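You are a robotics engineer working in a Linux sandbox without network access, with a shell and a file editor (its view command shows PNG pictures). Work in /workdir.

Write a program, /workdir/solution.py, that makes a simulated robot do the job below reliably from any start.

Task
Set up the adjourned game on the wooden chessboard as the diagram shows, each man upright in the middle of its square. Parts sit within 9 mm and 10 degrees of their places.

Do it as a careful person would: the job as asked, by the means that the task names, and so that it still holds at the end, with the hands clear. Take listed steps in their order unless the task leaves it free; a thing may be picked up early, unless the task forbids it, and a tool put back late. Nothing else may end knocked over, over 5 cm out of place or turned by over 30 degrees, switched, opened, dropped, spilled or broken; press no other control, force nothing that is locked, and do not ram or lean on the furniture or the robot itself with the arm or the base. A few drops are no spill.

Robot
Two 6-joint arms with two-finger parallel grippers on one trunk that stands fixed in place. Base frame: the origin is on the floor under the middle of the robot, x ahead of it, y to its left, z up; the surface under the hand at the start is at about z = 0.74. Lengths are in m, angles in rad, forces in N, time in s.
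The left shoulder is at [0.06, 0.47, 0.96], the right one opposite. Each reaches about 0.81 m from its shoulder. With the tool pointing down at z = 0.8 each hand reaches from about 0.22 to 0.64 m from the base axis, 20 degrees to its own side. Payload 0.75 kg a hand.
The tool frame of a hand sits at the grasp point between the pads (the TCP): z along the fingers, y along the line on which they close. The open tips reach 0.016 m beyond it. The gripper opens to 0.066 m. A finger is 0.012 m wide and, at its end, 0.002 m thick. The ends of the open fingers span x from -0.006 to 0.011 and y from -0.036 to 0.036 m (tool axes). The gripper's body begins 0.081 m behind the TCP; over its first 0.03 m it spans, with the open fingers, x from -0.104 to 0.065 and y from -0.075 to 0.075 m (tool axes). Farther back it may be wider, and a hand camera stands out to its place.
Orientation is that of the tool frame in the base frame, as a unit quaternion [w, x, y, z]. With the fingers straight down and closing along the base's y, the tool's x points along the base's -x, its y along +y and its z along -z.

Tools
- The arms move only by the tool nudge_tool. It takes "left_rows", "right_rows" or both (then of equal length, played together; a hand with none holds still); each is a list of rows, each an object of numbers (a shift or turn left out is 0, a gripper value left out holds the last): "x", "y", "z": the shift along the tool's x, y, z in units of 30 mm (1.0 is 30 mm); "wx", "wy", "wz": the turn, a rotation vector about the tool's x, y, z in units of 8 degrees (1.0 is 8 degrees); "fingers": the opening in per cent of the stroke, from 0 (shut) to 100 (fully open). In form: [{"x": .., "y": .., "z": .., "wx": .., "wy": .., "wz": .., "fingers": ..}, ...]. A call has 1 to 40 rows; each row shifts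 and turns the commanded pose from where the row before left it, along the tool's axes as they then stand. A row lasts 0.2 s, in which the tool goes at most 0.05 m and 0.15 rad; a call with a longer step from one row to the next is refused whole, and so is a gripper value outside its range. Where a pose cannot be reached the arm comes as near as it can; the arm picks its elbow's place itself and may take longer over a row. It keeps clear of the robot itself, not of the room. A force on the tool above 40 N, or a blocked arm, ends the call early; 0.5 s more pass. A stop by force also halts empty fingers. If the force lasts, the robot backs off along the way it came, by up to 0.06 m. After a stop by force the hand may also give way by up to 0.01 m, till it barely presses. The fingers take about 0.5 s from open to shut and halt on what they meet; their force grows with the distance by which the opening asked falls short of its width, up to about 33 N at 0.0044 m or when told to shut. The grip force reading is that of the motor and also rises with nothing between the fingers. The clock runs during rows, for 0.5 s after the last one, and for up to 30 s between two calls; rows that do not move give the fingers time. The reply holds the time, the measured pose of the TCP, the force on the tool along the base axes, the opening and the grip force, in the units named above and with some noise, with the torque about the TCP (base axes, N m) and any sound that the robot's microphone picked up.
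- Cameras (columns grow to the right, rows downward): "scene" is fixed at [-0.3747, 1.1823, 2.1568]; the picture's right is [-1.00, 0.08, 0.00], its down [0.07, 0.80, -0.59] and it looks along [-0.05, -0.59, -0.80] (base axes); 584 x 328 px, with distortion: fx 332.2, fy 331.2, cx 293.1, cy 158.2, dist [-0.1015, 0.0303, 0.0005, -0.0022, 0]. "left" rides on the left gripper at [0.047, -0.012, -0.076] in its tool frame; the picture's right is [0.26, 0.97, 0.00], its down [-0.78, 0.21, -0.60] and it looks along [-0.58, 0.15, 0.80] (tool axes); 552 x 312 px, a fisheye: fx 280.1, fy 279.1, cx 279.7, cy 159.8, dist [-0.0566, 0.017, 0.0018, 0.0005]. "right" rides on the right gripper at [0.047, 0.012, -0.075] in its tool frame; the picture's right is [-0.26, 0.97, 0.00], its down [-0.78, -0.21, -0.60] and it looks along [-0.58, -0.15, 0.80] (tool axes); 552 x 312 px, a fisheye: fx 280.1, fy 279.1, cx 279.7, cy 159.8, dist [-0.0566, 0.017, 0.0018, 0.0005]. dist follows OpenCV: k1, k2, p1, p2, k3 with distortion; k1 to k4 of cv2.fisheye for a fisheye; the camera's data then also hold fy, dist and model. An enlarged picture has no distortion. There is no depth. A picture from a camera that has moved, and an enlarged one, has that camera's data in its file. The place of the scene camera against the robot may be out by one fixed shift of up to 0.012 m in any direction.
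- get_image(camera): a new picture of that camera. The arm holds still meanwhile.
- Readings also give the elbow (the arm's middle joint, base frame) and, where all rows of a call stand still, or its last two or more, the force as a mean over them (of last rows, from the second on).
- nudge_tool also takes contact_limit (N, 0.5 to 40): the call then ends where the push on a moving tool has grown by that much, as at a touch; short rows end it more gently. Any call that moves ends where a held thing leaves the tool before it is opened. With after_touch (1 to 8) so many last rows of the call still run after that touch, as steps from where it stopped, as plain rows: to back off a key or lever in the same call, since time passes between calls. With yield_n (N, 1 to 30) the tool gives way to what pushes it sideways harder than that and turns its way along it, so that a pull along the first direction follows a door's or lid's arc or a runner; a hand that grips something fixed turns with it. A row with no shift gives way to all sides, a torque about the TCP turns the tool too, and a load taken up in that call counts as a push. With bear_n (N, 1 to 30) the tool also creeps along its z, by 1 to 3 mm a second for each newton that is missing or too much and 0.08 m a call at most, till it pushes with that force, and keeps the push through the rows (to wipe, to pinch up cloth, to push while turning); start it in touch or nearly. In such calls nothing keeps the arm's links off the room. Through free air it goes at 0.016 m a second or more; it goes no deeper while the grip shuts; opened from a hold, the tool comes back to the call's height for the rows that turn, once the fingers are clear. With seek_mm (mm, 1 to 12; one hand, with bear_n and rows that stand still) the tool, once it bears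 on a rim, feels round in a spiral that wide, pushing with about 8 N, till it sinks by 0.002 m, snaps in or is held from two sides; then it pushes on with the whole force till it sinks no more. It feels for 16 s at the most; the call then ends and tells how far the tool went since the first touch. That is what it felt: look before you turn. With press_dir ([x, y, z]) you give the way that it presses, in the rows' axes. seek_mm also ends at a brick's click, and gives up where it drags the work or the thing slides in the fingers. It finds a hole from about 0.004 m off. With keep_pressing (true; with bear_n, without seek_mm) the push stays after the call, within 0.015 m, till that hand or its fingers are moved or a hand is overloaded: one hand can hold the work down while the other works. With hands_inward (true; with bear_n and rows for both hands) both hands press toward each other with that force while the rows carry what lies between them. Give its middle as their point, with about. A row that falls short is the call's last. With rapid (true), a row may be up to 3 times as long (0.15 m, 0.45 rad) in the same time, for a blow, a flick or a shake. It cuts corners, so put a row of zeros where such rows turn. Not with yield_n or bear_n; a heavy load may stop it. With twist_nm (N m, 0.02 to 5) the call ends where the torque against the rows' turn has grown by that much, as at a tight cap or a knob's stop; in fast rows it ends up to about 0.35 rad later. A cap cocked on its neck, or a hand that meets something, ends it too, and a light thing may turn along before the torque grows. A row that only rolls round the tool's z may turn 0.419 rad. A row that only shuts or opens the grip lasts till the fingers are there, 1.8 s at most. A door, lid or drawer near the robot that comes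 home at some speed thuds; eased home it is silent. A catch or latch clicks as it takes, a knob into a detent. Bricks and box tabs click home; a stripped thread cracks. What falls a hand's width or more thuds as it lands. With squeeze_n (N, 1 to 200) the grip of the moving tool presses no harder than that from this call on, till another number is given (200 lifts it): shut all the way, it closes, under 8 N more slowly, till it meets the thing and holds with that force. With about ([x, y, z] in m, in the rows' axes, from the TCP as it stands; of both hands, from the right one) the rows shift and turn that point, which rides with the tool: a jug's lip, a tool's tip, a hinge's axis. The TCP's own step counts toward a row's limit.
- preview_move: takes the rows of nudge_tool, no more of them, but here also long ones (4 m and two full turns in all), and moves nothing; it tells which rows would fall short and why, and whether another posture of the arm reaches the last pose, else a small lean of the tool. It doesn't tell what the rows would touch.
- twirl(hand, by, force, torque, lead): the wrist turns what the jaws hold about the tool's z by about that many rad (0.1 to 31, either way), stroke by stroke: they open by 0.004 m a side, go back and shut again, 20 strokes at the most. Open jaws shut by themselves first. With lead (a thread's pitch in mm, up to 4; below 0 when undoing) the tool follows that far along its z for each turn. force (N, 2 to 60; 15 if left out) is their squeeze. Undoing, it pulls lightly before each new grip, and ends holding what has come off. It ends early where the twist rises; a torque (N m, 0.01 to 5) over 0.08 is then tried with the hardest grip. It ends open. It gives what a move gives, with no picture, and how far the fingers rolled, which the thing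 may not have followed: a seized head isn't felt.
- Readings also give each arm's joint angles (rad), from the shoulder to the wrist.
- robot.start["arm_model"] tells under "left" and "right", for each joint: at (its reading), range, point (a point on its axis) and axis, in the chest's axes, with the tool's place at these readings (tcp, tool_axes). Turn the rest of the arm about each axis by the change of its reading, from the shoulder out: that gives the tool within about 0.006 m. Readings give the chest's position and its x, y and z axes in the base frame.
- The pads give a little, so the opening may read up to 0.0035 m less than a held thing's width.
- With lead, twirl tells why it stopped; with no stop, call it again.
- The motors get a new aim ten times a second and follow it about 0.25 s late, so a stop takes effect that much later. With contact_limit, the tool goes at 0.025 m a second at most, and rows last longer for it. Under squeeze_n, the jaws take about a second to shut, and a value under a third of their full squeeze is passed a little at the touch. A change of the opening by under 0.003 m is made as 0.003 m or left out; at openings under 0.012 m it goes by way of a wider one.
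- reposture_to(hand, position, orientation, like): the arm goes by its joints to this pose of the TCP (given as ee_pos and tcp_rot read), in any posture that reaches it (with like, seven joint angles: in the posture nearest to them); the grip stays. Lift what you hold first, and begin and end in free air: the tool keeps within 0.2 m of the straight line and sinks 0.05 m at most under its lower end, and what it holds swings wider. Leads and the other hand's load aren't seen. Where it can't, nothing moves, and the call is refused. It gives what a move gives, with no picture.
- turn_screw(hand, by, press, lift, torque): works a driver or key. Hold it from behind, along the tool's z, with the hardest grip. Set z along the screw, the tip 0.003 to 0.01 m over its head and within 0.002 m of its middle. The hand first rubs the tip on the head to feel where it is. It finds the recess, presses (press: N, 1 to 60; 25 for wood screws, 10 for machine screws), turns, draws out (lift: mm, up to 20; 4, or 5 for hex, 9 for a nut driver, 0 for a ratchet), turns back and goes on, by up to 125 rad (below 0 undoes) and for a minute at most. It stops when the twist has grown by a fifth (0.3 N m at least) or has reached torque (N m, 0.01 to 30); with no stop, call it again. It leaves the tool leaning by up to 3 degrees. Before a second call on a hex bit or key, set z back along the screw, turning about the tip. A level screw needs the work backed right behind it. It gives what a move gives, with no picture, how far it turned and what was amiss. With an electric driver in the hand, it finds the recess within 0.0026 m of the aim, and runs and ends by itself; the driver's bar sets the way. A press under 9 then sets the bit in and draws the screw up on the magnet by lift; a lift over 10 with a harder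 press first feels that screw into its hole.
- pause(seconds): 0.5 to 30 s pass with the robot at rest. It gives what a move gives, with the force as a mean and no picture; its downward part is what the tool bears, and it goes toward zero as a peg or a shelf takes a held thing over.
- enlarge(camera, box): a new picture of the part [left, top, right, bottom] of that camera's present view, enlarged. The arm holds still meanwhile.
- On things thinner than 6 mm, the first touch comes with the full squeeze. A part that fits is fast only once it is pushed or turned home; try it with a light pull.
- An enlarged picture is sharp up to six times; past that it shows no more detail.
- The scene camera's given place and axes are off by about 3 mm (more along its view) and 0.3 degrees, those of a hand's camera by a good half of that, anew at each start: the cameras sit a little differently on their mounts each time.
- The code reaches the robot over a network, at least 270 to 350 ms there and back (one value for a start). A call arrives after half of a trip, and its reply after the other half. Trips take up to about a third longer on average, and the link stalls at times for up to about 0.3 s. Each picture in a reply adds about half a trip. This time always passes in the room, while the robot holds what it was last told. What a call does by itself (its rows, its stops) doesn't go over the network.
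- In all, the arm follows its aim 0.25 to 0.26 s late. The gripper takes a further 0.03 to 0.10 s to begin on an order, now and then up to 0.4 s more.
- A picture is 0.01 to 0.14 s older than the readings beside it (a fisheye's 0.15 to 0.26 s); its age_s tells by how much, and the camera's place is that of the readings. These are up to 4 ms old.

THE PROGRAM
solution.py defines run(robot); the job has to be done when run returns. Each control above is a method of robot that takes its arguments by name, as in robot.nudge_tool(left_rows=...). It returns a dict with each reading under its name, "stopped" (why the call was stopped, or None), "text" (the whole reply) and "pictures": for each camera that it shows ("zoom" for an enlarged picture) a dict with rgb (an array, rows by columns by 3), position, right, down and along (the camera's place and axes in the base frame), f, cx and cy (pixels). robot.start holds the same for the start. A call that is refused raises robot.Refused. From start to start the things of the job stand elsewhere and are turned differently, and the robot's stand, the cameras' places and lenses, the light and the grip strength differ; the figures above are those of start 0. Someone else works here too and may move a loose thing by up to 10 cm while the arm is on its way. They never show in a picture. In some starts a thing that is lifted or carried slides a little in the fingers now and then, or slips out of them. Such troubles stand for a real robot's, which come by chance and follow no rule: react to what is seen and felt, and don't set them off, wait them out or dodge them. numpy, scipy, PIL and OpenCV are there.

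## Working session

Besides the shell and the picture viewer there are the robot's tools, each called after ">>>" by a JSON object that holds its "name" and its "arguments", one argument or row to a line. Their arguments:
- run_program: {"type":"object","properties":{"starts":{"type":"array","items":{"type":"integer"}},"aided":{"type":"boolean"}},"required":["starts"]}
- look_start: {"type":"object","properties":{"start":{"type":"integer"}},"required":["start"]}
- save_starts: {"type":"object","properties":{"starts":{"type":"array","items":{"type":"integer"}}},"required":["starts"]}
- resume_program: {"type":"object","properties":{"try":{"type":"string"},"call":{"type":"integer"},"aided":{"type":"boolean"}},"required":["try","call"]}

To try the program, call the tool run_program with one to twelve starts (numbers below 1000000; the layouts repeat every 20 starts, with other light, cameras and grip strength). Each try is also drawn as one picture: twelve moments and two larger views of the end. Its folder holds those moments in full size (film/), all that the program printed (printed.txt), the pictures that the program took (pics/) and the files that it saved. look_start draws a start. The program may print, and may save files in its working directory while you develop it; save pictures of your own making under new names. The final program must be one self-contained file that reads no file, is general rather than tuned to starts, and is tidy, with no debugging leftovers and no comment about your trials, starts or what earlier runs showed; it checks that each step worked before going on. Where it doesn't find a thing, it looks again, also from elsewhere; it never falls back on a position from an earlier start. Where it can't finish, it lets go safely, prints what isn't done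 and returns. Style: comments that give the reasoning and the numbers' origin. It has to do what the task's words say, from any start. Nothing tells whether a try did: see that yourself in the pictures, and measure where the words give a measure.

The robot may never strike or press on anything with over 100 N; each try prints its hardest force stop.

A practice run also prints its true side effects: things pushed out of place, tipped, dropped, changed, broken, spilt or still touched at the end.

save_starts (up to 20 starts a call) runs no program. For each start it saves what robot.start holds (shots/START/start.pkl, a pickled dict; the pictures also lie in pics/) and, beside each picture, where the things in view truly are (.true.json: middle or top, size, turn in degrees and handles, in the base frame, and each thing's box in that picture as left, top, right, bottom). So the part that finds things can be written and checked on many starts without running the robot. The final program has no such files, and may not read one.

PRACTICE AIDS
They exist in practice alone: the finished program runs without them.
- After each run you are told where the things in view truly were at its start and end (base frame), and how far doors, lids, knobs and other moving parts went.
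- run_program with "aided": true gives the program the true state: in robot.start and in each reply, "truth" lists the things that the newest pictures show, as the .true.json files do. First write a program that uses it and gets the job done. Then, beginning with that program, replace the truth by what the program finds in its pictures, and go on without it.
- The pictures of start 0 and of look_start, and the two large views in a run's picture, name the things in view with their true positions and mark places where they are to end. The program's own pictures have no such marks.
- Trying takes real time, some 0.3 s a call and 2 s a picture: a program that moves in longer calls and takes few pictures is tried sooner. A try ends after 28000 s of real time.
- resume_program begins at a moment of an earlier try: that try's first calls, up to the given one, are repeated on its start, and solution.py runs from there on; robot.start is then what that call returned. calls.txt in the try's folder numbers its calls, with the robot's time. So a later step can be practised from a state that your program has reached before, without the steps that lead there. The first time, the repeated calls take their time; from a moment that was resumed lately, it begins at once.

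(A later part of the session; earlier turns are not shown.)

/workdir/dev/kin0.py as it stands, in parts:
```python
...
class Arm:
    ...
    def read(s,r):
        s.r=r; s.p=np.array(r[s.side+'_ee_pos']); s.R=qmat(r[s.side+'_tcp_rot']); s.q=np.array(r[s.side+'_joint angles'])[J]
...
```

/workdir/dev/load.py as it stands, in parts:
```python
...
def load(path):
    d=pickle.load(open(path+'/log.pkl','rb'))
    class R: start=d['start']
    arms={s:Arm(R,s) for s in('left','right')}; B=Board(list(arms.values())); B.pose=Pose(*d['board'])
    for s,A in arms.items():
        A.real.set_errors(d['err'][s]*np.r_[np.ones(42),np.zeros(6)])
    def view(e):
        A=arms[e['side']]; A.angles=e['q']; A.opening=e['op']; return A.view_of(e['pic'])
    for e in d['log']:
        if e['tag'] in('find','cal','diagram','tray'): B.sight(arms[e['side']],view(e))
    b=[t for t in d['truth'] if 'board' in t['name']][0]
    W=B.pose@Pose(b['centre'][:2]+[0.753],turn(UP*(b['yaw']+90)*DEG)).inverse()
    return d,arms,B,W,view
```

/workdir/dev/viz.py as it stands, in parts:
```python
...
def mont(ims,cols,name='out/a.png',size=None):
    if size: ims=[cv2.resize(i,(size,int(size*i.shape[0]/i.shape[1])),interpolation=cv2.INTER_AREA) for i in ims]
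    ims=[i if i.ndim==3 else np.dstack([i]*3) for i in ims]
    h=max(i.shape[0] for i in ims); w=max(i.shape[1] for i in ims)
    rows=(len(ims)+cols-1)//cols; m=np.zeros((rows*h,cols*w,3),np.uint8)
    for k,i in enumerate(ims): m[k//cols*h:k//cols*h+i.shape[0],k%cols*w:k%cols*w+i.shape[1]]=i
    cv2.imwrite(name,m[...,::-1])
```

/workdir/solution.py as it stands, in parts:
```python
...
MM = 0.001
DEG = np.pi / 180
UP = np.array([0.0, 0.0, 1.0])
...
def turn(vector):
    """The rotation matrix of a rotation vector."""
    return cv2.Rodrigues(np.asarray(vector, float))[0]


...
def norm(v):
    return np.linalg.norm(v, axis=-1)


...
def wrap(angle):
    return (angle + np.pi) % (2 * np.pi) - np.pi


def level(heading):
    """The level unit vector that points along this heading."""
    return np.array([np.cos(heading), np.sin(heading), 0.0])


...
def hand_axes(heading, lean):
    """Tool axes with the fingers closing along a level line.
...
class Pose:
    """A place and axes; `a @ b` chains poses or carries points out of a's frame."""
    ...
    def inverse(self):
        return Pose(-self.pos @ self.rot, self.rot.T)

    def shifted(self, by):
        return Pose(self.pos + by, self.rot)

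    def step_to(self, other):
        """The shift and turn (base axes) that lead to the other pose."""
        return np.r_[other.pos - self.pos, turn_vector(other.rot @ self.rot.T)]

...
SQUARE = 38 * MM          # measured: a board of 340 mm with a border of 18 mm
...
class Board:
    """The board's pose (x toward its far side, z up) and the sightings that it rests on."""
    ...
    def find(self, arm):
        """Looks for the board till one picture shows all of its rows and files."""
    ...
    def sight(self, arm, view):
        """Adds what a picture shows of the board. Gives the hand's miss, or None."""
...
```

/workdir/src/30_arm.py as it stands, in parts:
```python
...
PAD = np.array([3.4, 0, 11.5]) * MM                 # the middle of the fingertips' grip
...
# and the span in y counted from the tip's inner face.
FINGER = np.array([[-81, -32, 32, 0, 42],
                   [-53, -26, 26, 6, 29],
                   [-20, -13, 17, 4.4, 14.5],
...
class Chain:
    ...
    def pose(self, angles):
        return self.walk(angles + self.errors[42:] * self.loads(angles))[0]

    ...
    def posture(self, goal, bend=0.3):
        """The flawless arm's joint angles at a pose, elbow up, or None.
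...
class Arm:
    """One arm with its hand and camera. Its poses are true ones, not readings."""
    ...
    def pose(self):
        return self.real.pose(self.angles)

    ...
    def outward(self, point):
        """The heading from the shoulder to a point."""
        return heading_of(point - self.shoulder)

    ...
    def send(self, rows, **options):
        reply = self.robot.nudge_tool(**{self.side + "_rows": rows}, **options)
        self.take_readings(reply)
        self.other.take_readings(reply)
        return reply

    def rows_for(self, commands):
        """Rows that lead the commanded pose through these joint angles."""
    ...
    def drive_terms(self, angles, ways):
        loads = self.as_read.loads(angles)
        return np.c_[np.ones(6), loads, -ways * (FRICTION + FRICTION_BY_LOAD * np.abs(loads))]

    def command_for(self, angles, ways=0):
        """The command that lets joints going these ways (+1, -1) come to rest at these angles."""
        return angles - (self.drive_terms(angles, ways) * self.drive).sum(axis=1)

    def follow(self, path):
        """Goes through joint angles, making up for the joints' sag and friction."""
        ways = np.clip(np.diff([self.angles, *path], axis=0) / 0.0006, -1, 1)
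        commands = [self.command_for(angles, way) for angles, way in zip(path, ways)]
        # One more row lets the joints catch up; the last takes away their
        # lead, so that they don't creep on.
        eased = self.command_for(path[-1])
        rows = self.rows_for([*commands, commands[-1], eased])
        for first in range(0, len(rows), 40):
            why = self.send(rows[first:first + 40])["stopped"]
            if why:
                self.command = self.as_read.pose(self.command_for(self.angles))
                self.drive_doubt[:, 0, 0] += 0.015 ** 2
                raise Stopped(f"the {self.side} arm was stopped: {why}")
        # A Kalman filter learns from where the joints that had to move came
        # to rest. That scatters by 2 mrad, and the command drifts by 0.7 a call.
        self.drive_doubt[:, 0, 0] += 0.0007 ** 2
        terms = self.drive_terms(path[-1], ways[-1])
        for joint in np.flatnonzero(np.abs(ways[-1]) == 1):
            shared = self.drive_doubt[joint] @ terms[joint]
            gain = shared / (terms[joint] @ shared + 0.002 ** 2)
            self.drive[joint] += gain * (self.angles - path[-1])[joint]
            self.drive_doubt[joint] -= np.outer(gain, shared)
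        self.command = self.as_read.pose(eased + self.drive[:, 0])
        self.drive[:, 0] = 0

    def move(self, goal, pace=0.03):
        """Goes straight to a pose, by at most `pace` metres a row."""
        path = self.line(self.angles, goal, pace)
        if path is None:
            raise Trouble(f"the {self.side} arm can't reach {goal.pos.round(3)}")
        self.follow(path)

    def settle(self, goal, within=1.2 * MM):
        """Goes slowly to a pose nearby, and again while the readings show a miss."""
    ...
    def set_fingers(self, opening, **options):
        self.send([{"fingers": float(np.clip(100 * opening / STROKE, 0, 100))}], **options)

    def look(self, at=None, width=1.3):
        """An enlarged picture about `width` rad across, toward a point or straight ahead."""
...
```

View /workdir/out/a.png

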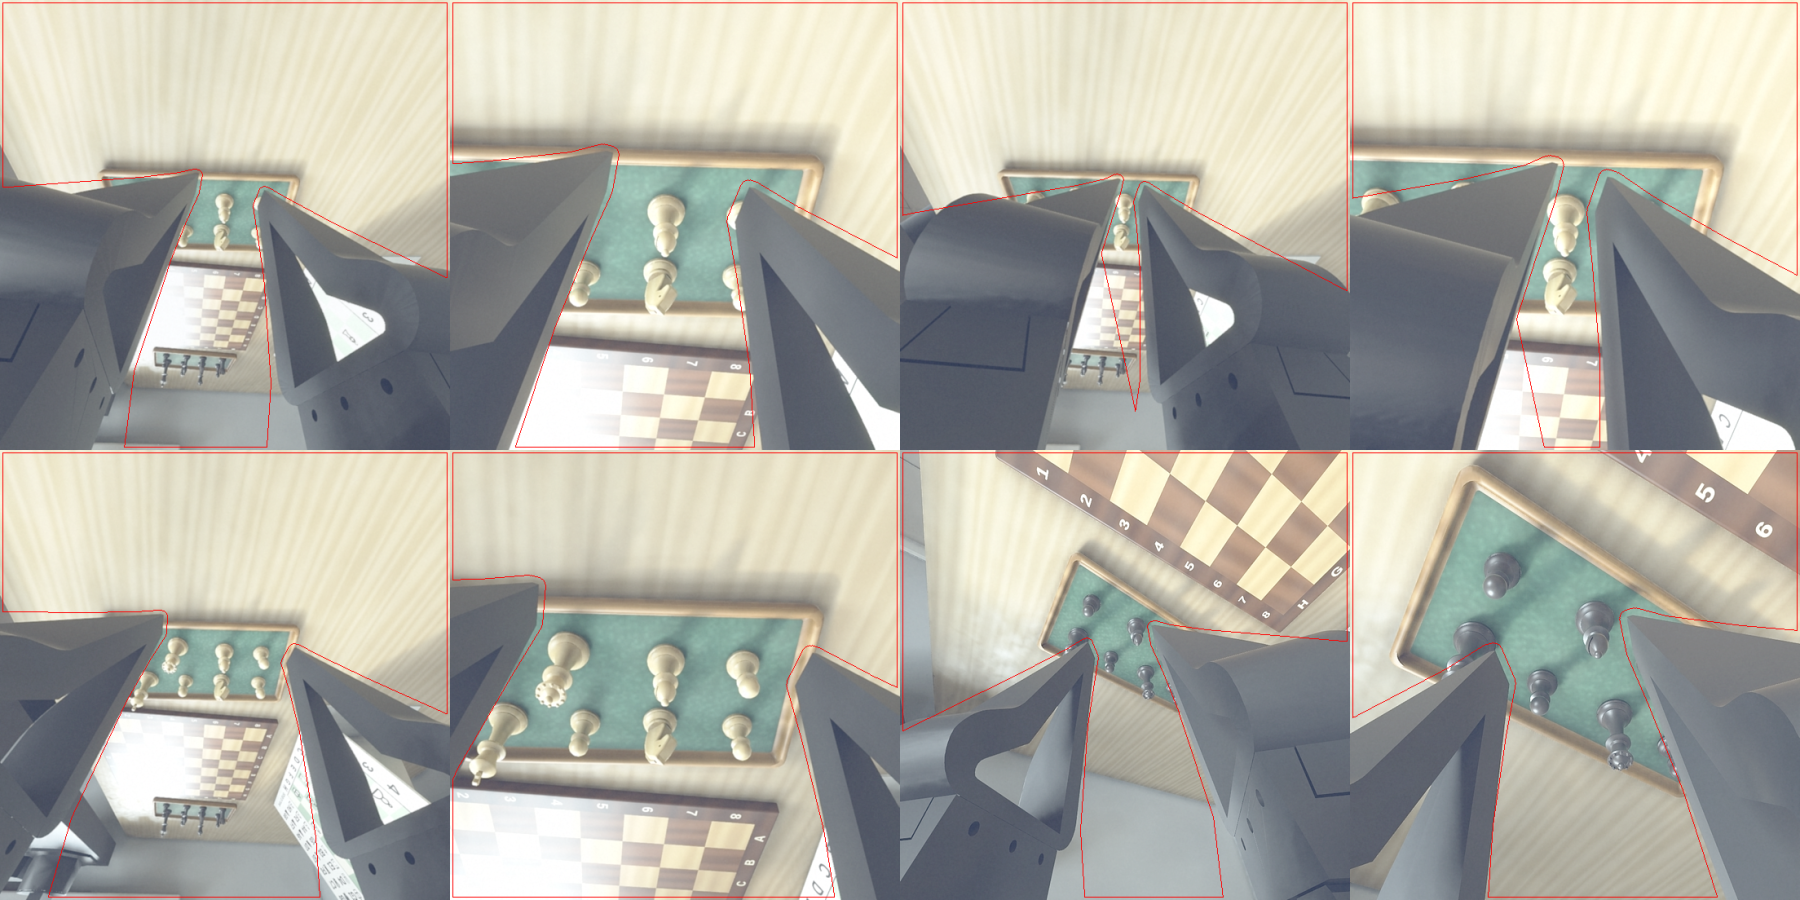

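```bash
cd /workdir && python3 - <<'E'
p='src/30_arm.py'; s=open(p).read()
s=s.replace('[[-81, -32, 32, 0, 42]','[[-81, -32, 32, 9, 42]').replace('[-53, -26, 26, 6, 29]','[-53, -26, 26, 8, 29]')
a=s.index('    def follow('); b=s.index('        for first in range(0, len(rows), 40):')
s=s[:a]+'''    def follow(self, *legs):
        """Goes along lists of joint angles, making up for the joints' sag and friction."""
        commands, end = [], self.angles
        for leg in legs:
            ways = np.clip(np.diff([end, *leg], axis=0) / 0.0006, -1, 1)
            commands += [self.command_for(angles, way) for angles, way in zip(leg, ways)]
            commands.append(commands[-1])    # lets the joints catch up, so no corner is cut
            end = leg[-1]
        # The last row takes away the joints' lead, so that they don't creep on.
        eased = self.command_for(end)
        rows = self.rows_for([*commands, eased])
'''+s[b:]
s=s.replace('terms = self.drive_terms(path[-1], ways[-1])','terms = self.drive_terms(end, ways[-1])').replace('(self.angles - path[-1])[joint]','(self.angles - end)[joint]')
open(p,'w').write(s)
E
cat > src/50_men.py <<'E'
# ---------------------------------------------------------------------------
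# The men
# ---------------------------------------------------------------------------

class Kind:
    """The shape of one kind of man: z up from the middle of its foot, x to a knight's nose."""

    def __init__(self, name, grip, turned, carved=()):
        self.name, self.grip = name, grip * MM * UP
        angles = np.arange(32) * np.pi / 16
        ring = np.c_[np.cos(angles), np.sin(angles), 0 * angles]
        boxy = np.sign(ring) * np.abs(ring) ** 0.5
        self.sections = MM * np.array(
            [ring * radius + UP * z for z, radius in turned]
            + [boxy * [(front - back) / 2, half, 0] + [(front + back) / 2, 0, z]
               for z, back, front, half in carved])
        self.radius, _, self.height = self.sections.max(axis=(0, 1))
        heights = self.sections[:, 0, 2]
        self.width = 2 * np.interp(self.grip[2], heights, self.sections[:, 8, 1])
        self.points = self.sections[:, ::2].reshape(-1, 3)


KINDS = [
    Kind("king", 50, [(0, 13.5), (3, 13.5), (8, 9.5), (14, 6.7), (34, 4.6), (37, 8.7), (42, 5.2), (53, 8.3), (56, 3), (66, 2)]),
    Kind("queen", 47, [(0, 13), (3, 13), (7, 9.2), (13, 6.5), (31, 4.4), (34, 8.4), (39, 5), (50, 8.2), (52, 5), (58, 1.5)]),
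    Kind("rook", 33, [(0, 12), (3, 12), (7, 8.6), (27, 6.6), (30, 9.2), (40, 9.2)]),
    Kind("bishop", 36, [(0, 12), (2.5, 12), (7, 8.4), (12, 5.6), (24, 3.8), (27.5, 7.4), (31, 4), (37, 6.1), (46, 2), (50, 1.5)]),
    Kind("knight", 30, [(0, 12), (2.5, 12), (7, 8.4), (10, 8.7)], [(11, -8, 8, 5), (25, -10, 3, 5), (28, -10, 12.5, 5), (32, -9, 12, 5), (40, -4, 4, 4), (44, 1, 3, 3)]),
    Kind("pawn", 27, [(0, 10.5), (2.5, 10.5), (6, 7.4), (11, 4.8), (18, 3.4), (20.5, 6.4), (23, 3.4), (28, 6), (32, 4.5), (34, 1)]),
]


E
cat > dev/common.py <<'E'
import pickle, time
np.set_printoptions(precision=1,suppress=True,linewidth=200,floatmode='fixed',sign=' ')
LOG=[]; TAG=['']; TRUTH=[[]]; OUT=open('notes.txt','w'); ARMS={}
def P(*a): print(*a,file=OUT,flush=True)
def pp(p): return (p.pos,p.rot)
class Rb:
    def __init__(s,robot): s.r=robot; TRUTH[0]=robot.start.get('truth',[])
    def __getattr__(s,k): return getattr(s.r,k)
    def enlarge(s,camera,box):
        r=s.r.enlarge(camera=camera,box=box); A=ARMS[camera]; TRUTH[0]=r.get('truth',[])
        LOG.append(dict(tag=TAG[0],side=camera,pic=r['pictures']['zoom'],q=A.angles,op=A.opening,truth=TRUTH[0]))
        return r
E
cat > dev/x_grasp.py <<'E'
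def run(robot):
    t0=time.time(); robot=Rb(robot)
    L,R=Arm(robot,'left'),Arm(robot,'right'); L.other,R.other=R,L; B=Board([L,R]); ARMS.update(left=L,right=R)
    def mv(A,g,**k):
        A.move(g,**k); e=g.step_to(A.pose); P('mv',TAG[0],A.side[0],e[:3]*1e3)
    def st(A,g):
        n=[0]; f=A.follow
        def fo(*a): f(*a); P('    settle',(A.pose@PAD-g@PAD)*1e3)
        A.follow=fo; A.settle(g); del A.follow
    def park(A): mv(A,Pose([0.33,A.shoulder[1]*1.05,1.02],hand_axes(0,0)))
    try:
        park(R); TAG[0]='find'; B.find(L); P('board',B.pose.pos*1e3)
        b=[t for t in robot.start['truth'] if 'board' in t['name']][0]
        A=L
        TAG[0]='cal'
        for back,side,h,twist,lean in [(.16,0,.22,0,0),(.10,.1,.14,-45,0),(.2,.12,.10,-35,15),(.22,0,.12,0,22),(.2,-.12,.2,40,5),(.08,-.14,.12,75,0),(.1,0,.07,0,8),(.07,.14,.2,-80,-8)]:
            hd=A.outward(B.pose.pos); d=norm((B.pose.pos-A.shoulder)[:2])
            p=A.shoulder+min(d-back,0.54)*level(hd)+side*level(hd+np.pi/2); p[2]=B.pose.pos[2]+max(h,.11)
            g=Pose(p,hand_axes(hd+twist*DEG,lean*DEG))
            if A.as_read.posture(g) is None: P('skip'); continue
            mv(A,g); m=B.sight(A,A.look())
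            P('  miss',None if m is None else (m[:3]*1e3,np.degrees(m[3:])),B.pose.pos*1e3,A.real.mount_flaw.pos*1e3)
        W=B.pose@Pose(b['centre'][:2]+[0.753],turn(UP*(b['yaw']+90)*DEG)).inverse()
        c=B.pose.pos+[0,.28,0]; hd=A.outward(c); TAG[0]='tray'
        mv(A,Pose(c-.05*level(hd)+UP*.2,hand_axes(hd,-5*DEG))); A.look(c,1.1)
        men={t['name'].split()[-1]:t for t in TRUTH[0] if t['name'].startswith('white')}
        for n,K in enumerate(KINDS):
            t=men[K.name]; c=W@(t['centre'][:2]+[0.7447]); hd=A.outward(c)
            if K.name=='knight': hd+=wrap(2*(t['yaw']*DEG-hd))/2
            rot=hand_axes(hd,0); at=lambda c,h,rot=rot:Pose(c+UP*h-rot@PAD,rot)
            TAG[0]='hover '+K.name; A.set_fingers(.036); mv(A,at(c,.085)); A.look(c,.9)
            st(A,at(c,K.height+.01)); st(A,at(c,K.grip[2])); TAG[0]='pre '+K.name; A.look(c+UP*.02,.7)
            r=A.send([{'fingers':0}],squeeze_n=15); P(K.name,'closed',A.opening,r['left_grip_force'],r['text'][:150])
            TAG[0]='shut '+K.name; A.look(c+UP*.02,.7)
            def rep():
                u=min((u for u in TRUTH[0] if u['name']==t['name']),key=lambda u:norm(W@u['centre']-A.pose.pos)); P('   ',TAG[0],A.pose.inverse()@(W@u['centre'])*1e3,u['tilt'],u['yaw'],u['foot_top_z'],A.opening)
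            rep(); mv(A,at(c,K.grip[2]+.08),pace=.02); TAG[0]='held '+K.name; A.look(A.pose@[0,0,.03],.7); rep()
            s=B.pose@[-.5*SQUARE,1.5*SQUARE,0]; r2=hand_axes(A.outward(s)+np.pi/2*(K.name=='knight'),0)
            mv(A,at(s,K.grip[2]+.072,r2)); st(A,at(s,K.grip[2]+.012,r2)); TAG[0]='over '+K.name; A.look(A.pose@[0,0,.03],.9); rep()
            st(A,at(s,K.grip[2],r2)); A.set_fingers(.036); mv(A,at(s,.085,r2),pace=.015); TAG[0]='placed '+K.name; A.look(s,.9); rep()
            A.set_fingers(.066); hd=A.outward(s)+.5
            g=Pose(s-.05*level(hd)+UP*.05,hand_axes(hd,45*DEG)); TAG[0]='side '+K.name
            mv(A,g.shifted(UP*.07)); mv(A,g,pace=.015); A.look(s+UP*K.height/2,.55); mv(A,g.shifted(UP*.07))
            TAG[0]='widths'; A.set_fingers(.036); mv(A,at(s,.09,r2))
            for h in np.arange(K.height-.001,.008,-.005):
                A.settle(at(s,h,r2)); A.send([{'fingers':0}],squeeze_n=15); P('   width',K.name,'pad z %.1f'%((A.pose@PAD-s)[2]*1e3),A.opening*1e3); A.set_fingers(.036)
            mv(A,at(s,.09,r2),pace=.015); TAG[0]='after '+K.name; A.look(s,.9); rep()
            u=min((u for u in TRUTH[0] if u['name']==t['name']),key=lambda u:norm(W@u['centre']-s)); s=W@(u['centre'][:2]+[.753])
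            A.settle(at(s,K.grip[2],r2)); A.send([{'fingers':0}]); mv(A,at(s,K.grip[2]+.075,r2))
            s=B.pose@[(n-3.5)*SQUARE,-1.5*SQUARE+(n>3)*SQUARE*(n-3),0]; r2=hand_axes(A.outward(s),0)
            mv(A,at(s,K.grip[2]+.075,r2)); A.settle(at(s,K.grip[2],r2)); A.set_fingers(.03); mv(A,at(s,.095,r2),pace=.015)
            P('drive',A.drive[:,1]*1e3,A.drive[:,2])
    finally:
        pickle.dump(dict(start=robot.start,log=LOG,truth=robot.start['truth'],board=pp(B.pose),err={A.side:A.real.errors for A in (L,R)}),open('log.pkl','wb'))
        print(time.time()-t0)
E
cat src/*.py dev/common.py dev/x_grasp.py > solution.py; python3 - <<'E'
import json,glob
for s in range(20):
    f=glob.glob(f'/workdir/shots/{s}/pics/*scene*.true.json')
    T=json.load(open(f[0])); T=T if isinstance(T,list) else T.get('things',T)
    print(s,[t['centre'][:2] for t in T if 'board' in t['name']],end='; ')
E
```

```text
0 [[0.362, -0.104]]; 1 [[0.424, -0.007]]; 2 [[0.389, -0.019]]; 3 [[0.35, -0.103]]; 4 [[0.348, -0.059]]; 5 [[0.372, -0.105]]; 6 [[0.374, -0.058]]; 7 [[0.438, 0.004]]; 8 [[0.423, -0.111]]; 9 [[0.358, -0.009]]; 10 [[0.535, -0.056]]; 11 [[0.451, -0.005]]; 12 [[0.437, -0.057]]; 13 [[0.436, -0.023]]; 14 [[0.422, -0.124]]; 15 [[0.348, -0.07]]; 16 [[0.39, -0.021]]; 17 [[0.428, -0.006]]; 18 [[0.399, -0.013]]; 19 [[0.44, -0.012]]; 
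```

>>> {"name": "run_program", "arguments": {
  "starts": [1,0],
  "aided": true
}}

```text
start 1: the program crashed; ended at 201 s after 115 calls; force stops 0; side effects: game white king1 is still touched; picture: runs/008_start1/film.png
truly, at the start (base frame, m): wooden chessboard middle [0.424, -0.007, 0.746], turned -88.0 degrees; white wooden king middle [0.364, 0.234, 0.778], turned -102.0 degrees; white wooden queen middle [0.407, 0.296, 0.774], turned 120.0 degrees; white wooden rook middle [0.352, 0.284, 0.765], turned -68.0 degrees; white wooden bishop middle [0.469, 0.298, 0.77], turned -137.0 degrees; white wooden knight middle [0.473, 0.247, 0.767], turned 44.0 degrees; white wooden pawn middle [0.419, 0.239, 0.762], turned 122.0 degrees; white wooden pawn middle [0.528, 0.252, 0.762], turned -133.0 degrees; white wooden pawn middle [0.519, 0.303, 0.762], turned -151.0 degrees; black wooden king middle [0.377, -0.304, 0.778], turned -179.0 degrees; black wooden queen middle [0.486, -0.309, 0.774], turned 12.0 degrees; black wooden rook middle [0.547, -0.259, 0.765], turned -130.0 degrees; black wooden bishop middle [0.436, -0.254, 0.77], turned -136.0 degrees; black wooden knight middle [0.486, -0.26, 0.767], turned 85.0 degrees; black wooden pawn middle [0.428, -0.311, 0.762], turned -93.0 degrees; black wooden pawn middle [0.539, -0.313, 0.762], turned -155.0 degrees
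truly, at the end (base frame, m): wooden chessboard middle [0.424, -0.007, 0.746], turned -88.0 degrees; white wooden king middle [0.402, 0.047, 0.861], turned -53.0 degrees; white wooden queen middle [0.407, 0.296, 0.774], turned 120.0 degrees; white wooden rook middle [0.352, 0.284, 0.765], turned -68.0 degrees; white wooden knight middle [0.473, 0.247, 0.767], turned 44.0 degrees; white wooden pawn middle [0.419, 0.239, 0.762], turned 122.0 degrees; white wooden pawn middle [0.528, 0.252, 0.762], turned -133.0 degrees; white wooden pawn middle [0.519, 0.303, 0.762], turned -151.0 degrees; black wooden king middle [0.377, -0.304, 0.778], turned -179.0 degrees; black wooden queen middle [0.486, -0.309, 0.774], turned 12.0 degrees; black wooden rook middle [0.547, -0.259, 0.765], turned -130.0 degrees; black wooden bishop middle [0.436, -0.254, 0.77], turned -136.0 degrees; black wooden knight middle [0.486, -0.26, 0.767], turned 85.0 degrees; black wooden pawn middle [0.428, -0.311, 0.762], turned -93.0 degrees; black wooden pawn middle [0.539, -0.313, 0.762], turned -155.0 degrees; black wooden pawn middle [0.375, -0.254, 0.762], turned 166.0 degrees
178.44191694259644
Traceback (most recent call last):
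  File "solution.py", line 786, in run
    mv(A,at(s,K.grip[2]+.075,r2)); A.settle(at(s,K.grip[2],r2)); A.set_fingers(.03); mv(A,at(s,.095,r2),pace=.015)
    ~~^^^^^^^^^^^^^^^^^^^^^^^^^^^
  File "solution.py", line 740, in mv
    A.move(g,**k); e=g.step_to(A.pose); P('mv',TAG[0],A.side[0],e[:3]*1e3)
    ~~~~~~^^^^^^^
  File "solution.py", line 555, in move
    raise Trouble(f"the {self.side} arm can't reach {goal.pos.round(3)}")
<run_path>.Trouble: the left arm can't reach [ 0.3 -0.1  0.9]

start 0: the program crashed; ended at 60 s after 34 calls; force stops 0; side effects: game white king1 is still touched; picture: runs/008_start0/film.png
truly, at the start (base frame, m): wooden chessboard middle [0.362, -0.104, 0.746], turned -91.0 degrees; white wooden king middle [0.313, 0.168, 0.778], turned -108.0 degrees; white wooden queen middle [0.363, 0.225, 0.774], turned 113.0 degrees; white wooden rook middle [0.307, 0.219, 0.765], turned -75.0 degrees; white wooden bishop middle [0.425, 0.219, 0.77], turned -144.0 degrees; white wooden knight middle [0.422, 0.169, 0.767], turned 37.0 degrees; white wooden pawn middle [0.368, 0.167, 0.762], turned 116.0 degrees; white wooden pawn middle [0.478, 0.167, 0.762], turned -140.0 degrees; black wooden king middle [0.283, -0.4, 0.778], turned -176.0 degrees; black wooden queen middle [0.391, -0.399, 0.774], turned 15.0 degrees; black wooden rook middle [0.449, -0.346, 0.765], turned -126.0 degrees; black wooden bishop middle [0.339, -0.347, 0.77], turned -133.0 degrees; black wooden knight middle [0.389, -0.35, 0.767], turned 88.0 degrees; black wooden pawn middle [0.334, -0.404, 0.762], turned -89.0 degrees; black wooden pawn middle [0.445, -0.4, 0.762], turned -151.0 degrees; black wooden pawn middle [0.278, -0.351, 0.762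], turned 170.0 degrees
truly, at the end (base frame, m): wooden chessboard middle [0.362, -0.104, 0.746], turned -91.0 degrees; white wooden king middle [0.314, 0.167, 0.86], turned -109.0 degrees; white wooden queen middle [0.363, 0.225, 0.774], turned 113.0 degrees; white wooden rook middle [0.307, 0.219, 0.765], turned -75.0 degrees; white wooden bishop middle [0.425, 0.219, 0.77], turned -144.0 degrees; white wooden knight middle [0.422, 0.169, 0.767], turned 37.0 degrees; white wooden pawn middle [0.368, 0.167, 0.762], turned 116.0 degrees; white wooden pawn middle [0.478, 0.167, 0.762], turned -140.0 degrees; black wooden king middle [0.283, -0.4, 0.778], turned -176.0 degrees; black wooden queen middle [0.391, -0.399, 0.774], turned 15.0 degrees; black wooden rook middle [0.449, -0.346, 0.765], turned -126.0 degrees; black wooden bishop middle [0.339, -0.347, 0.77], turned -133.0 degrees; black wooden knight middle [0.389, -0.35, 0.767], turned 88.0 degrees; black wooden pawn middle [0.334, -0.404, 0.762], turned -89.0 degrees; black wooden pawn middle [0.445, -0.4, 0.762], turned -151.0 degrees; black wooden pawn middle [0.278, -0.351, 0.762], turned 170.0 degrees
62.866326332092285
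Traceback (most recent call last):
  File "solution.py", line 774, in run
    mv(A,at(s,K.grip[2]+.072,r2)); st(A,at(s,K.grip[2]+.012,r2)); TAG[0]='over '+K.name; A.look(A.pose@[0,0,.03],.9); rep()
    ~~^^^^^^^^^^^^^^^^^^^^^^^^^^^
  File "solution.py", line 740, in mv
    A.move(g,**k); e=g.step_to(A.pose); P('mv',TAG[0],A.side[0],e[:3]*1e3)
    ~~~~~~^^^^^^^
  File "solution.py", line 555, in move
    raise Trouble(f"the {self.side} arm can't reach {goal.pos.round(3)}")
<run_path>.Trouble: the left arm can't reach [ 0.4 -0.0  0.9]
```

```bash
cd /workdir && cat runs/008_start1/notes.txt; tail -22 runs/008_start0/notes.txt; cat > dev/show.py <<'E'
import sys,pickle,re; sys.path.insert(0,'dev'); from viz import *
d=pickle.load(open(sys.argv[1]+'/log.pkl','rb')); ims=[]
for i,e in enumerate(d['log']):
    if re.search(sys.argv[2],f"#{i}# "+e['tag']):
        im=e['pic']['rgb'].copy(); cv2.putText(im,f"{i} "+e['tag'],(5,22),0,.8,(255,0,0),2); ims.append(im)
mont(ims[:30],int(sys.argv[3]),size=int(sys.argv[4]))
E
python3 dev/show.py runs/008_start1 king 4 400
```

```text
mv  r [ 0.8  0.5  2.9]
board [405.6 -19.7 751.5]
mv cal l [ 0.9 -2.8  8.0]
  miss (array([-0.6,  0.3,  0.2]), array([-0.3,  0.0,  0.1])) [408.3 -19.8 754.9] [-0.9  0.1 -0.0]
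mv cal l [ 0.9  2.2  4.4]
  miss (array([-1.0, -0.9, -0.2]), array([ 0.1, -0.2, -0.1])) [410.7 -19.4 752.9] [-1.5  0.2  0.4]
mv cal l [ 1.1 -0.8  0.1]
  miss (array([-1.1, -1.5, -1.1]), array([-0.1, -0.0, -0.2])) [409.4 -17.9 756.8] [-1.5 -0.2  1.1]
mv cal l [-0.2  1.4  2.7]
  miss (array([-0.2,  0.2,  0.3]), array([-0.0,  0.1,  0.0])) [410.0 -18.1 756.0] [-1.5 -0.2  1.1]
mv cal l [-0.6  1.1  0.5]
  miss (array([ 0.2,  0.3,  0.2]), array([ 0.1,  0.0,  0.0])) [410.0 -17.9 756.0] [-1.5 -0.3  1.2]
mv cal l [ 1.5 -0.1 -0.0]
  miss (array([ 0.0, -0.1, -0.2]), array([ 0.1, -0.1,  0.0])) [410.0 -17.8 756.0] [-1.5 -0.3  1.2]
mv cal l [ 1.2  1.8  0.4]
  miss (array([ 0.2, -0.0,  0.1]), array([-0.1,  0.0, -0.0])) [409.9 -17.8 755.8] [-1.4 -0.2  1.3]
mv cal l [-1.0 -0.1 -0.4]
  miss (array([-0.2,  0.5, -0.1]), array([-0.1, -0.0,  0.0])) [410.0 -18.1 756.0] [-1.5 -0.3  1.2]
mv tray l [-0.2  0.1  0.4]
mv hover king l [-0.3 -0.6  0.2]
    settle [-0.6 -0.5 -1.5]
    settle [ 1.4 -0.7  1.5]
    settle [ 0.4 -0.0  0.2]
    settle [-0.4  1.2 -0.8]
    settle [ 0.3 -0.1 -0.2]
king closed 0.0144 15.8 t: 55.5
left_ee_pos: [0.3662, 0.2287, 0.807]
left_tcp_rot: [0.017, 0.374, 0.927, 0.026]
left_contact_force: [1.0, 0.0, -0.7]
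left_mean force: [0.48, -
    shut king [ 3.3 -0.7 28.3] 1 -102.0 [0.745, 0.812] 0.0144
mv shut king l [ 0.1 -1.1  1.1]
    held king [ 2.9 -0.7 28.7] 0 -102.0 [0.826, 0.892] 0.0144
mv held king l [-0.3 -0.9 -2.9]
    settle [-2.2  1.8 -3.7]
    settle [ 0.4  0.4  0.6]
    over king [  2.3   0.1  28.4] 0 -115.0 [0.766, 0.832] 0.0144
    settle [ 0.2  1.5  0.1]
    settle [ 0.8 -0.3  0.1]
mv over king l [ 0.1 -0.8  1.6]
    placed king [  2.5   0.4  65.4] 0 -114.0 [0.753, 0.819] 0.0364
mv side king l [-0.6 -0.8  0.9]
mv side king l [ 0.3 -0.1  1.2]
mv side king l [ 1.9 -2.9  2.8]
mv widths l [-0.2  3.1 -2.3]
   width king pad z 64.4 2.2
   width king pad z 59.6 2.2
   width king pad z 54.7 14.3
   width king pad z 51.9 14.6
   width king pad z 44.8 14.4
   width king pad z 39.0 16.1
   width king pad z 36.1 16.2
   width king pad z 29.9 16.1
   width king pad z 25.4 14.0
   width king pad z 18.5 12.0
   width king pad z 14.9 11.2
   width king pad z 12.6 11.1
mv widths l [ 0.5 -0.7  1.5]
    after king [ 2.9 -1.1 70.1] 0 -51.0 [0.753, 0.819] 0.0361
mv after king l [-1.2 -0.5  1.5]
mv cal l [-1.5 -1.6 -2.4]
  miss (array([ 0.1,  0.2, -0.0]), array([ 0.0, -0.0,  0.0])) [370.6 -97.3 753.8] [-2.0  1.6  1.2]
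mv cal l [ 1.4  0.3 -2.0]
  miss (array([-0.1, -0.1, -0.2]), array([-0.1, -0.0, -0.0])) [370.6 -97.4 753.9] [-2.1  1.6  1.3]
mv cal l [-2.4 -1.8 -1.6]
  miss (array([-0.1,  0.3, -0.1]), array([ 0.1, -0.0,  0.0])) [370.7 -97.5 753.9] [-2.1  1.5  1.4]
mv tray l [ 0.3 -0.5  0.3]
mv hover king l [ 3.1 -0.2  0.1]
    settle [-0.1  1.7 -1.8]
    settle [-0.8  0.0  0.1]
    settle [-2.0  1.1 -0.2]
    settle [ 1.2  0.4  0.2]
    settle [-0.8  1.0  0.2]
    settle [ 0.9 -0.4  0.5]
king closed 0.0145 13.2 t: 56.2
left_ee_pos: [0.3166, 0.1657, 0.8098]
left_tcp_rot: [-0.008, 0.401, 0.916, -0.02]
left_contact_force: [-0.3, -0.7, 0.4]
left_mean force: [0.68
    shut king [  4.2   1.3  28.7] 2 -108.0 [0.745, 0.812] 0.0145
mv shut king l [ 1.4 -1.7  2.2]
    held king [  4.0   0.5  28.2] 2 -109.0 [0.826, 0.894] 0.0145
```

View /workdir/out/a.png

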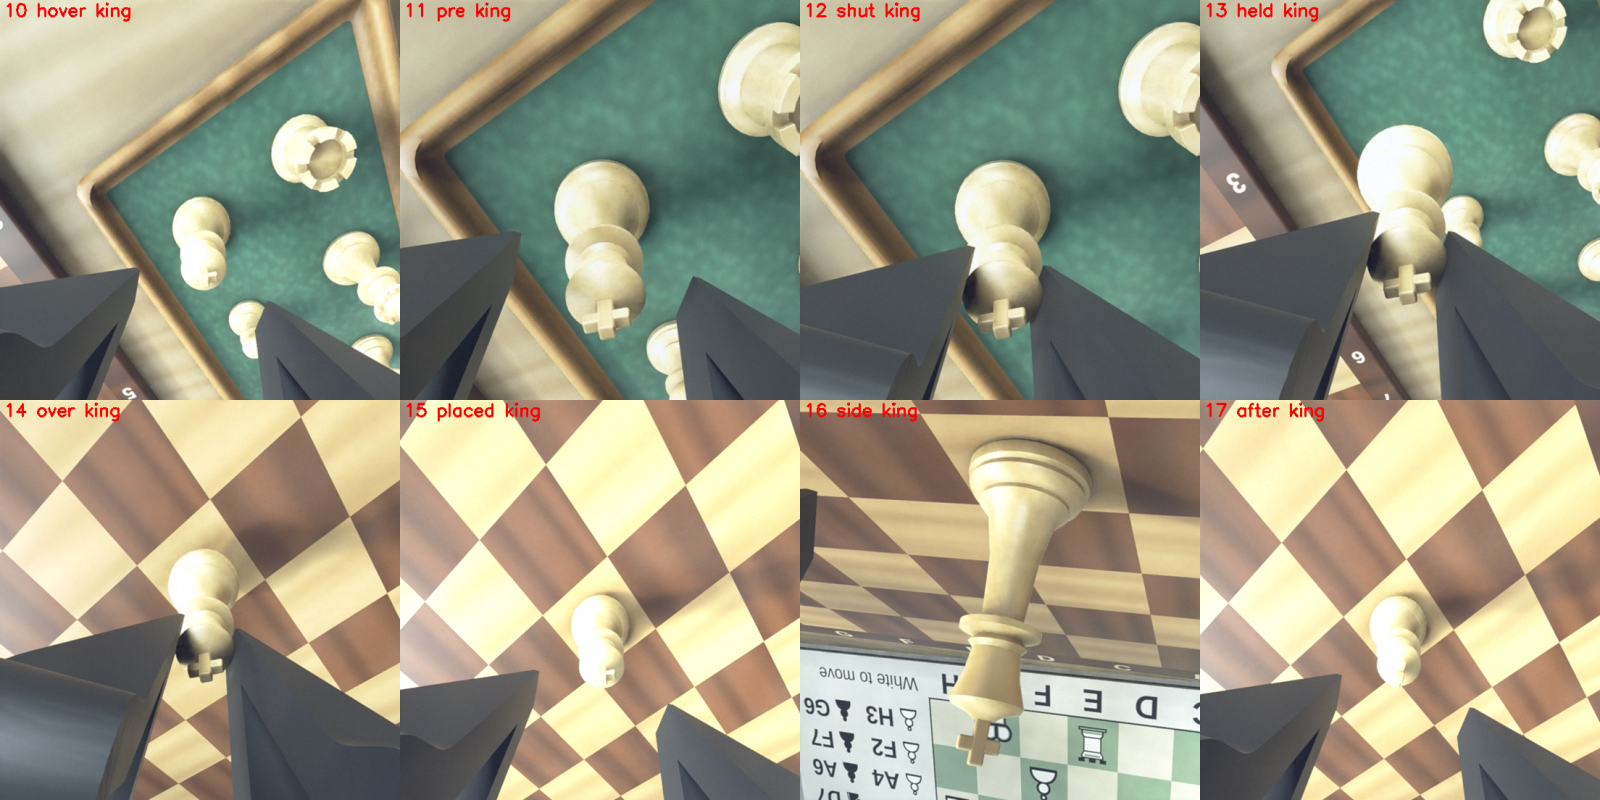

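```bash
cd /workdir && python3 - <<'E'
p='dev/x_grasp.py'; s=open(p).read()
s=s.replace("        A=L\n","        A=L if B.pose.pos[1]>-.06 else R; sg=1 if A is L else -1; col='white' if A is L else 'black'\n        if A is R: park(L)\n")
s=s.replace("c=B.pose.pos+[0,.28,0]","c=B.pose.pos+[0,.28*sg,0]").replace("startswith('white')","startswith(col)").replace("[-.5*SQUARE,1.5*SQUARE,0]","[-.5*SQUARE,1.5*SQUARE*(sg>0)+.5*SQUARE*(sg<0),0]")
s=s.replace("np.arange(K.height-.001,.008,-.005)","np.arange(K.height-.004,K.height-.03*(n>0),-.006)")
s=s.replace("            mv(A,at(s,.09,r2),pace=.015); TAG","""            if K.name=='knight':
                r3=turn(UP*-np.pi/2)@r2; mv(A,at(s,.09,r2)); mv(A,at(s,.09,r3))
                for h in (.04,.034,.028,.022,.016):
                    A.settle(at(s,h,r3)); A.send([{'fingers':0}],squeeze_n=15); P('   long',h,A.opening*1e3); A.look(s,.9); rep(); A.set_fingers(.04)
                for a in (20,45):
                    r3=turn(UP*(a-90)*DEG)@r2; mv(A,at(s,.09,r2)); mv(A,at(s,.09,r3)); A.settle(at(s,.028,r3)); A.send([{'fingers':0}],squeeze_n=15); P('   skew',a,A.opening*1e3); A.look(s,.9); rep(); A.set_fingers(.04)
                r2=r3
            mv(A,at(s,.09,r2),pace=.015); TAG""")
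a=s.index("            s=B.pose@[(n-3.5)"); b=s.index("            P('drive'")
s=s[:a]+"""            mv(A,at(c,K.grip[2]+.083)); A.settle(at(c,K.grip[2]+.01)); A.settle(at(c,K.grip[2])); A.set_fingers(.03); mv(A,at(c,.095),pace=.015); BACK.append((K,c,rot))
"""+s[b:]
s=s.replace("        for n,K in enum","        BACK=[]\n        for n,K in enum")
s=s.replace("    finally:","""        for n,(K,c,rot) in enumerate(BACK):
            at=lambda c,h,rot=rot:Pose(c+UP*h-rot@PAD,rot)
            TAG[0]='drop '+K.name; A.set_fingers(.036); mv(A,at(c,.13)); A.settle(at(c,K.height+.01)); A.settle(at(c,K.grip[2])); A.send([{'fingers':0}]); mv(A,at(c,K.grip[2]+.08))
            s=B.pose@[(n%3-1.5)*.06,sg*(.05+n//3*.07),0]; r2=hand_axes(A.outward(s),0 if n%2==0 else 25*DEG)
            mv(A,at(s,K.grip[2]+.072,r2)); A.set_fingers(.066); mv(A,at(s,.14,r2)); A.look(s,1.1)
            P(TAG[0],s*1e3,[(u['name'][13:],W@u['centre']*1e3,u['tilt'],u['size']) for u in TRUTH[0] if u['name'].startswith(col) and K.name in u['name']])
        TAG[0]='fallen'; s=B.pose@[-.03,sg*.08,0]
        for tw in (-60,0,60):
            hd=A.outward(s)+tw*DEG; mv(A,Pose(s-.12*level(hd)+UP*.15,hand_axes(hd,5*DEG))); A.look(s,1.1)
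    finally:""").replace("P('mv',TAG[0],A.side[0],e[:3]*1e3)","MV.append(e[:3]*1e3)").replace("    t0=time.time();","    MV=[]; t0=time.time();").replace("        print(time.time()-t0)","        print(time.time()-t0,np.std(MV,0))").replace(",r['text'][:150]","")
open(p,'w').write(s)
E
cat src/*.py dev/common.py dev/x_grasp.py > solution.py; python3 -m py_compile solution.py
```

```text
(no output)
```

>>> {"name": "run_program", "arguments": {
  "starts": [1,14],
  "aided": true
}}

```text
start 1: the program ran to its end; ended at 968 s after 525 calls; force stops 0; side effects: none; picture: runs/009_start1/film.png
truly, at the start (base frame, m): wooden chessboard middle [0.424, -0.007, 0.746], turned -88.0 degrees; white wooden king middle [0.364, 0.234, 0.778], turned -102.0 degrees; white wooden queen middle [0.407, 0.296, 0.774], turned 120.0 degrees; white wooden rook middle [0.352, 0.284, 0.765], turned -68.0 degrees; white wooden bishop middle [0.469, 0.298, 0.77], turned -137.0 degrees; white wooden knight middle [0.473, 0.247, 0.767], turned 44.0 degrees; white wooden pawn middle [0.419, 0.239, 0.762], turned 122.0 degrees; white wooden pawn middle [0.528, 0.252, 0.762], turned -133.0 degrees; white wooden pawn middle [0.519, 0.303, 0.762], turned -151.0 degrees; black wooden king middle [0.377, -0.304, 0.778], turned -179.0 degrees; black wooden queen middle [0.486, -0.309, 0.774], turned 12.0 degrees; black wooden rook middle [0.547, -0.259, 0.765], turned -130.0 degrees; black wooden bishop middle [0.436, -0.254, 0.77], turned -136.0 degrees; black wooden knight middle [0.486, -0.26, 0.767], turned 85.0 degrees; black wooden pawn middle [0.428, -0.311, 0.762], turned -93.0 degrees; black wooden pawn middle [0.539, -0.313, 0.762], turned -155.0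 degrees
truly, at the end (base frame, m): wooden chessboard middle [0.424, -0.007, 0.746], turned -88.0 degrees; white wooden king middle [0.332, 0.04, 0.786], turned -130.0 degrees; white wooden queen middle [0.404, 0.024, 0.782], turned 83.0 degrees; white wooden rook middle [0.45, 0.046, 0.773], turned -85.0 degrees; white wooden bishop middle [0.366, 0.06, 0.762], turned -141.0 degrees; white wooden knight middle [0.4, 0.08, 0.762], turned -37.0 degrees; white wooden pawn middle [0.419, 0.239, 0.762], turned 122.0 degrees; white wooden pawn middle [0.528, 0.252, 0.762], turned -133.0 degrees; white wooden pawn middle [0.499, 0.067, 0.762], turned -129.0 degrees; black wooden king middle [0.377, -0.304, 0.778], turned -179.0 degrees; black wooden queen middle [0.486, -0.309, 0.774], turned 12.0 degrees; black wooden rook middle [0.547, -0.259, 0.765], turned -130.0 degrees; black wooden bishop middle [0.436, -0.254, 0.77], turned -136.0 degrees; black wooden knight middle [0.486, -0.26, 0.767], turned 85.0 degrees; black wooden pawn middle [0.428, -0.311, 0.762], turned -93.0 degrees; black wooden pawn middle [0.539, -0.313, 0.762], turned -155.0 degrees
859.6758832931519 [ 0.9  1.1  1.6]

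start 14: the program crashed; ended at 209 s after 114 calls; force stops 0; side effects: game black queen5 is still touched; picture: runs/009_start14/film.png
truly, at the start (base frame, m): wooden chessboard middle [0.422, -0.124, 0.746], turned -90.0 degrees; white wooden king middle [0.358, 0.145, 0.778], turned -111.0 degrees; white wooden queen middle [0.41, 0.199, 0.774], turned 111.0 degrees; white wooden rook middle [0.354, 0.197, 0.765], turned -78.0 degrees; white wooden bishop middle [0.472, 0.191, 0.77], turned -146.0 degrees; white wooden knight middle [0.467, 0.141, 0.767], turned 35.0 degrees; white wooden pawn middle [0.413, 0.141, 0.762], turned 113.0 degrees; white wooden pawn middle [0.523, 0.137, 0.762], turned -143.0 degrees; white wooden pawn middle [0.522, 0.188, 0.762], turned -160.0 degrees; black wooden king middle [0.371, -0.43, 0.778], turned -174.0 degrees; black wooden queen middle [0.48, -0.426, 0.774], turned 17.0 degrees; black wooden rook middle [0.537, -0.371, 0.765], turned -125.0 degrees; black wooden bishop middle [0.426, -0.375, 0.77], turned -131.0 degrees; black wooden knight middle [0.476, -0.377, 0.767], turned 90.0 degrees; black wooden pawn middle [0.423, -0.433, 0.762], turned -88.0 degrees; black wooden pawn middle [0.534, -0.425, 0.762], turned -150.0 degrees
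truly, at the end (base frame, m): wooden chessboard middle [0.422, -0.124, 0.746], turned -90.0 degrees; white wooden king middle [0.358, 0.145, 0.778], turned -111.0 degrees; white wooden queen middle [0.41, 0.199, 0.774], turned 111.0 degrees; white wooden rook middle [0.354, 0.197, 0.765], turned -78.0 degrees; white wooden bishop middle [0.472, 0.191, 0.77], turned -146.0 degrees; white wooden knight middle [0.467, 0.141, 0.767], turned 35.0 degrees; white wooden pawn middle [0.413, 0.141, 0.762], turned 113.0 degrees; white wooden pawn middle [0.523, 0.137, 0.762], turned -143.0 degrees; white wooden pawn middle [0.522, 0.188, 0.762], turned -160.0 degrees; black wooden king middle [0.372, -0.43, 0.778], turned -174.0 degrees; black wooden queen middle [0.412, -0.113, 0.782], turned 62.0 degrees; black wooden bishop middle [0.426, -0.375, 0.77], turned -131.0 degrees; black wooden knight middle [0.476, -0.377, 0.767], turned 90.0 degrees; black wooden pawn middle [0.423, -0.433, 0.762], turned -88.0 degrees; black wooden pawn middle [0.365, -0.381, 0.762], turned 171.0 degrees; white chessmen tray middle [0.439, 0.168, 0.747], turned -92.0 degrees
230.04897379875183 [ 1.1  1.3  1.5]
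Traceback (most recent call last):
  File "solution.py", line 783, in run
    A.settle(at(s,h,r2)); A.send([{'fingers':0}],squeeze_n=15); P('   width',K.name,'pad z %.1f'%((A.pose@PAD-s)[2]*1e3),A.opening*1e3); A.set_fingers(.036)
    ~~~~~~~~^^^^^^^^^^^^
  File "solution.py", line 565, in settle
    raise Trouble(f"the {self.side} hand stays short of {goal.pos.round(3)}")
<run_path>.Trouble: the right hand stays short of [ 0.4 -0.1  0.8]
```

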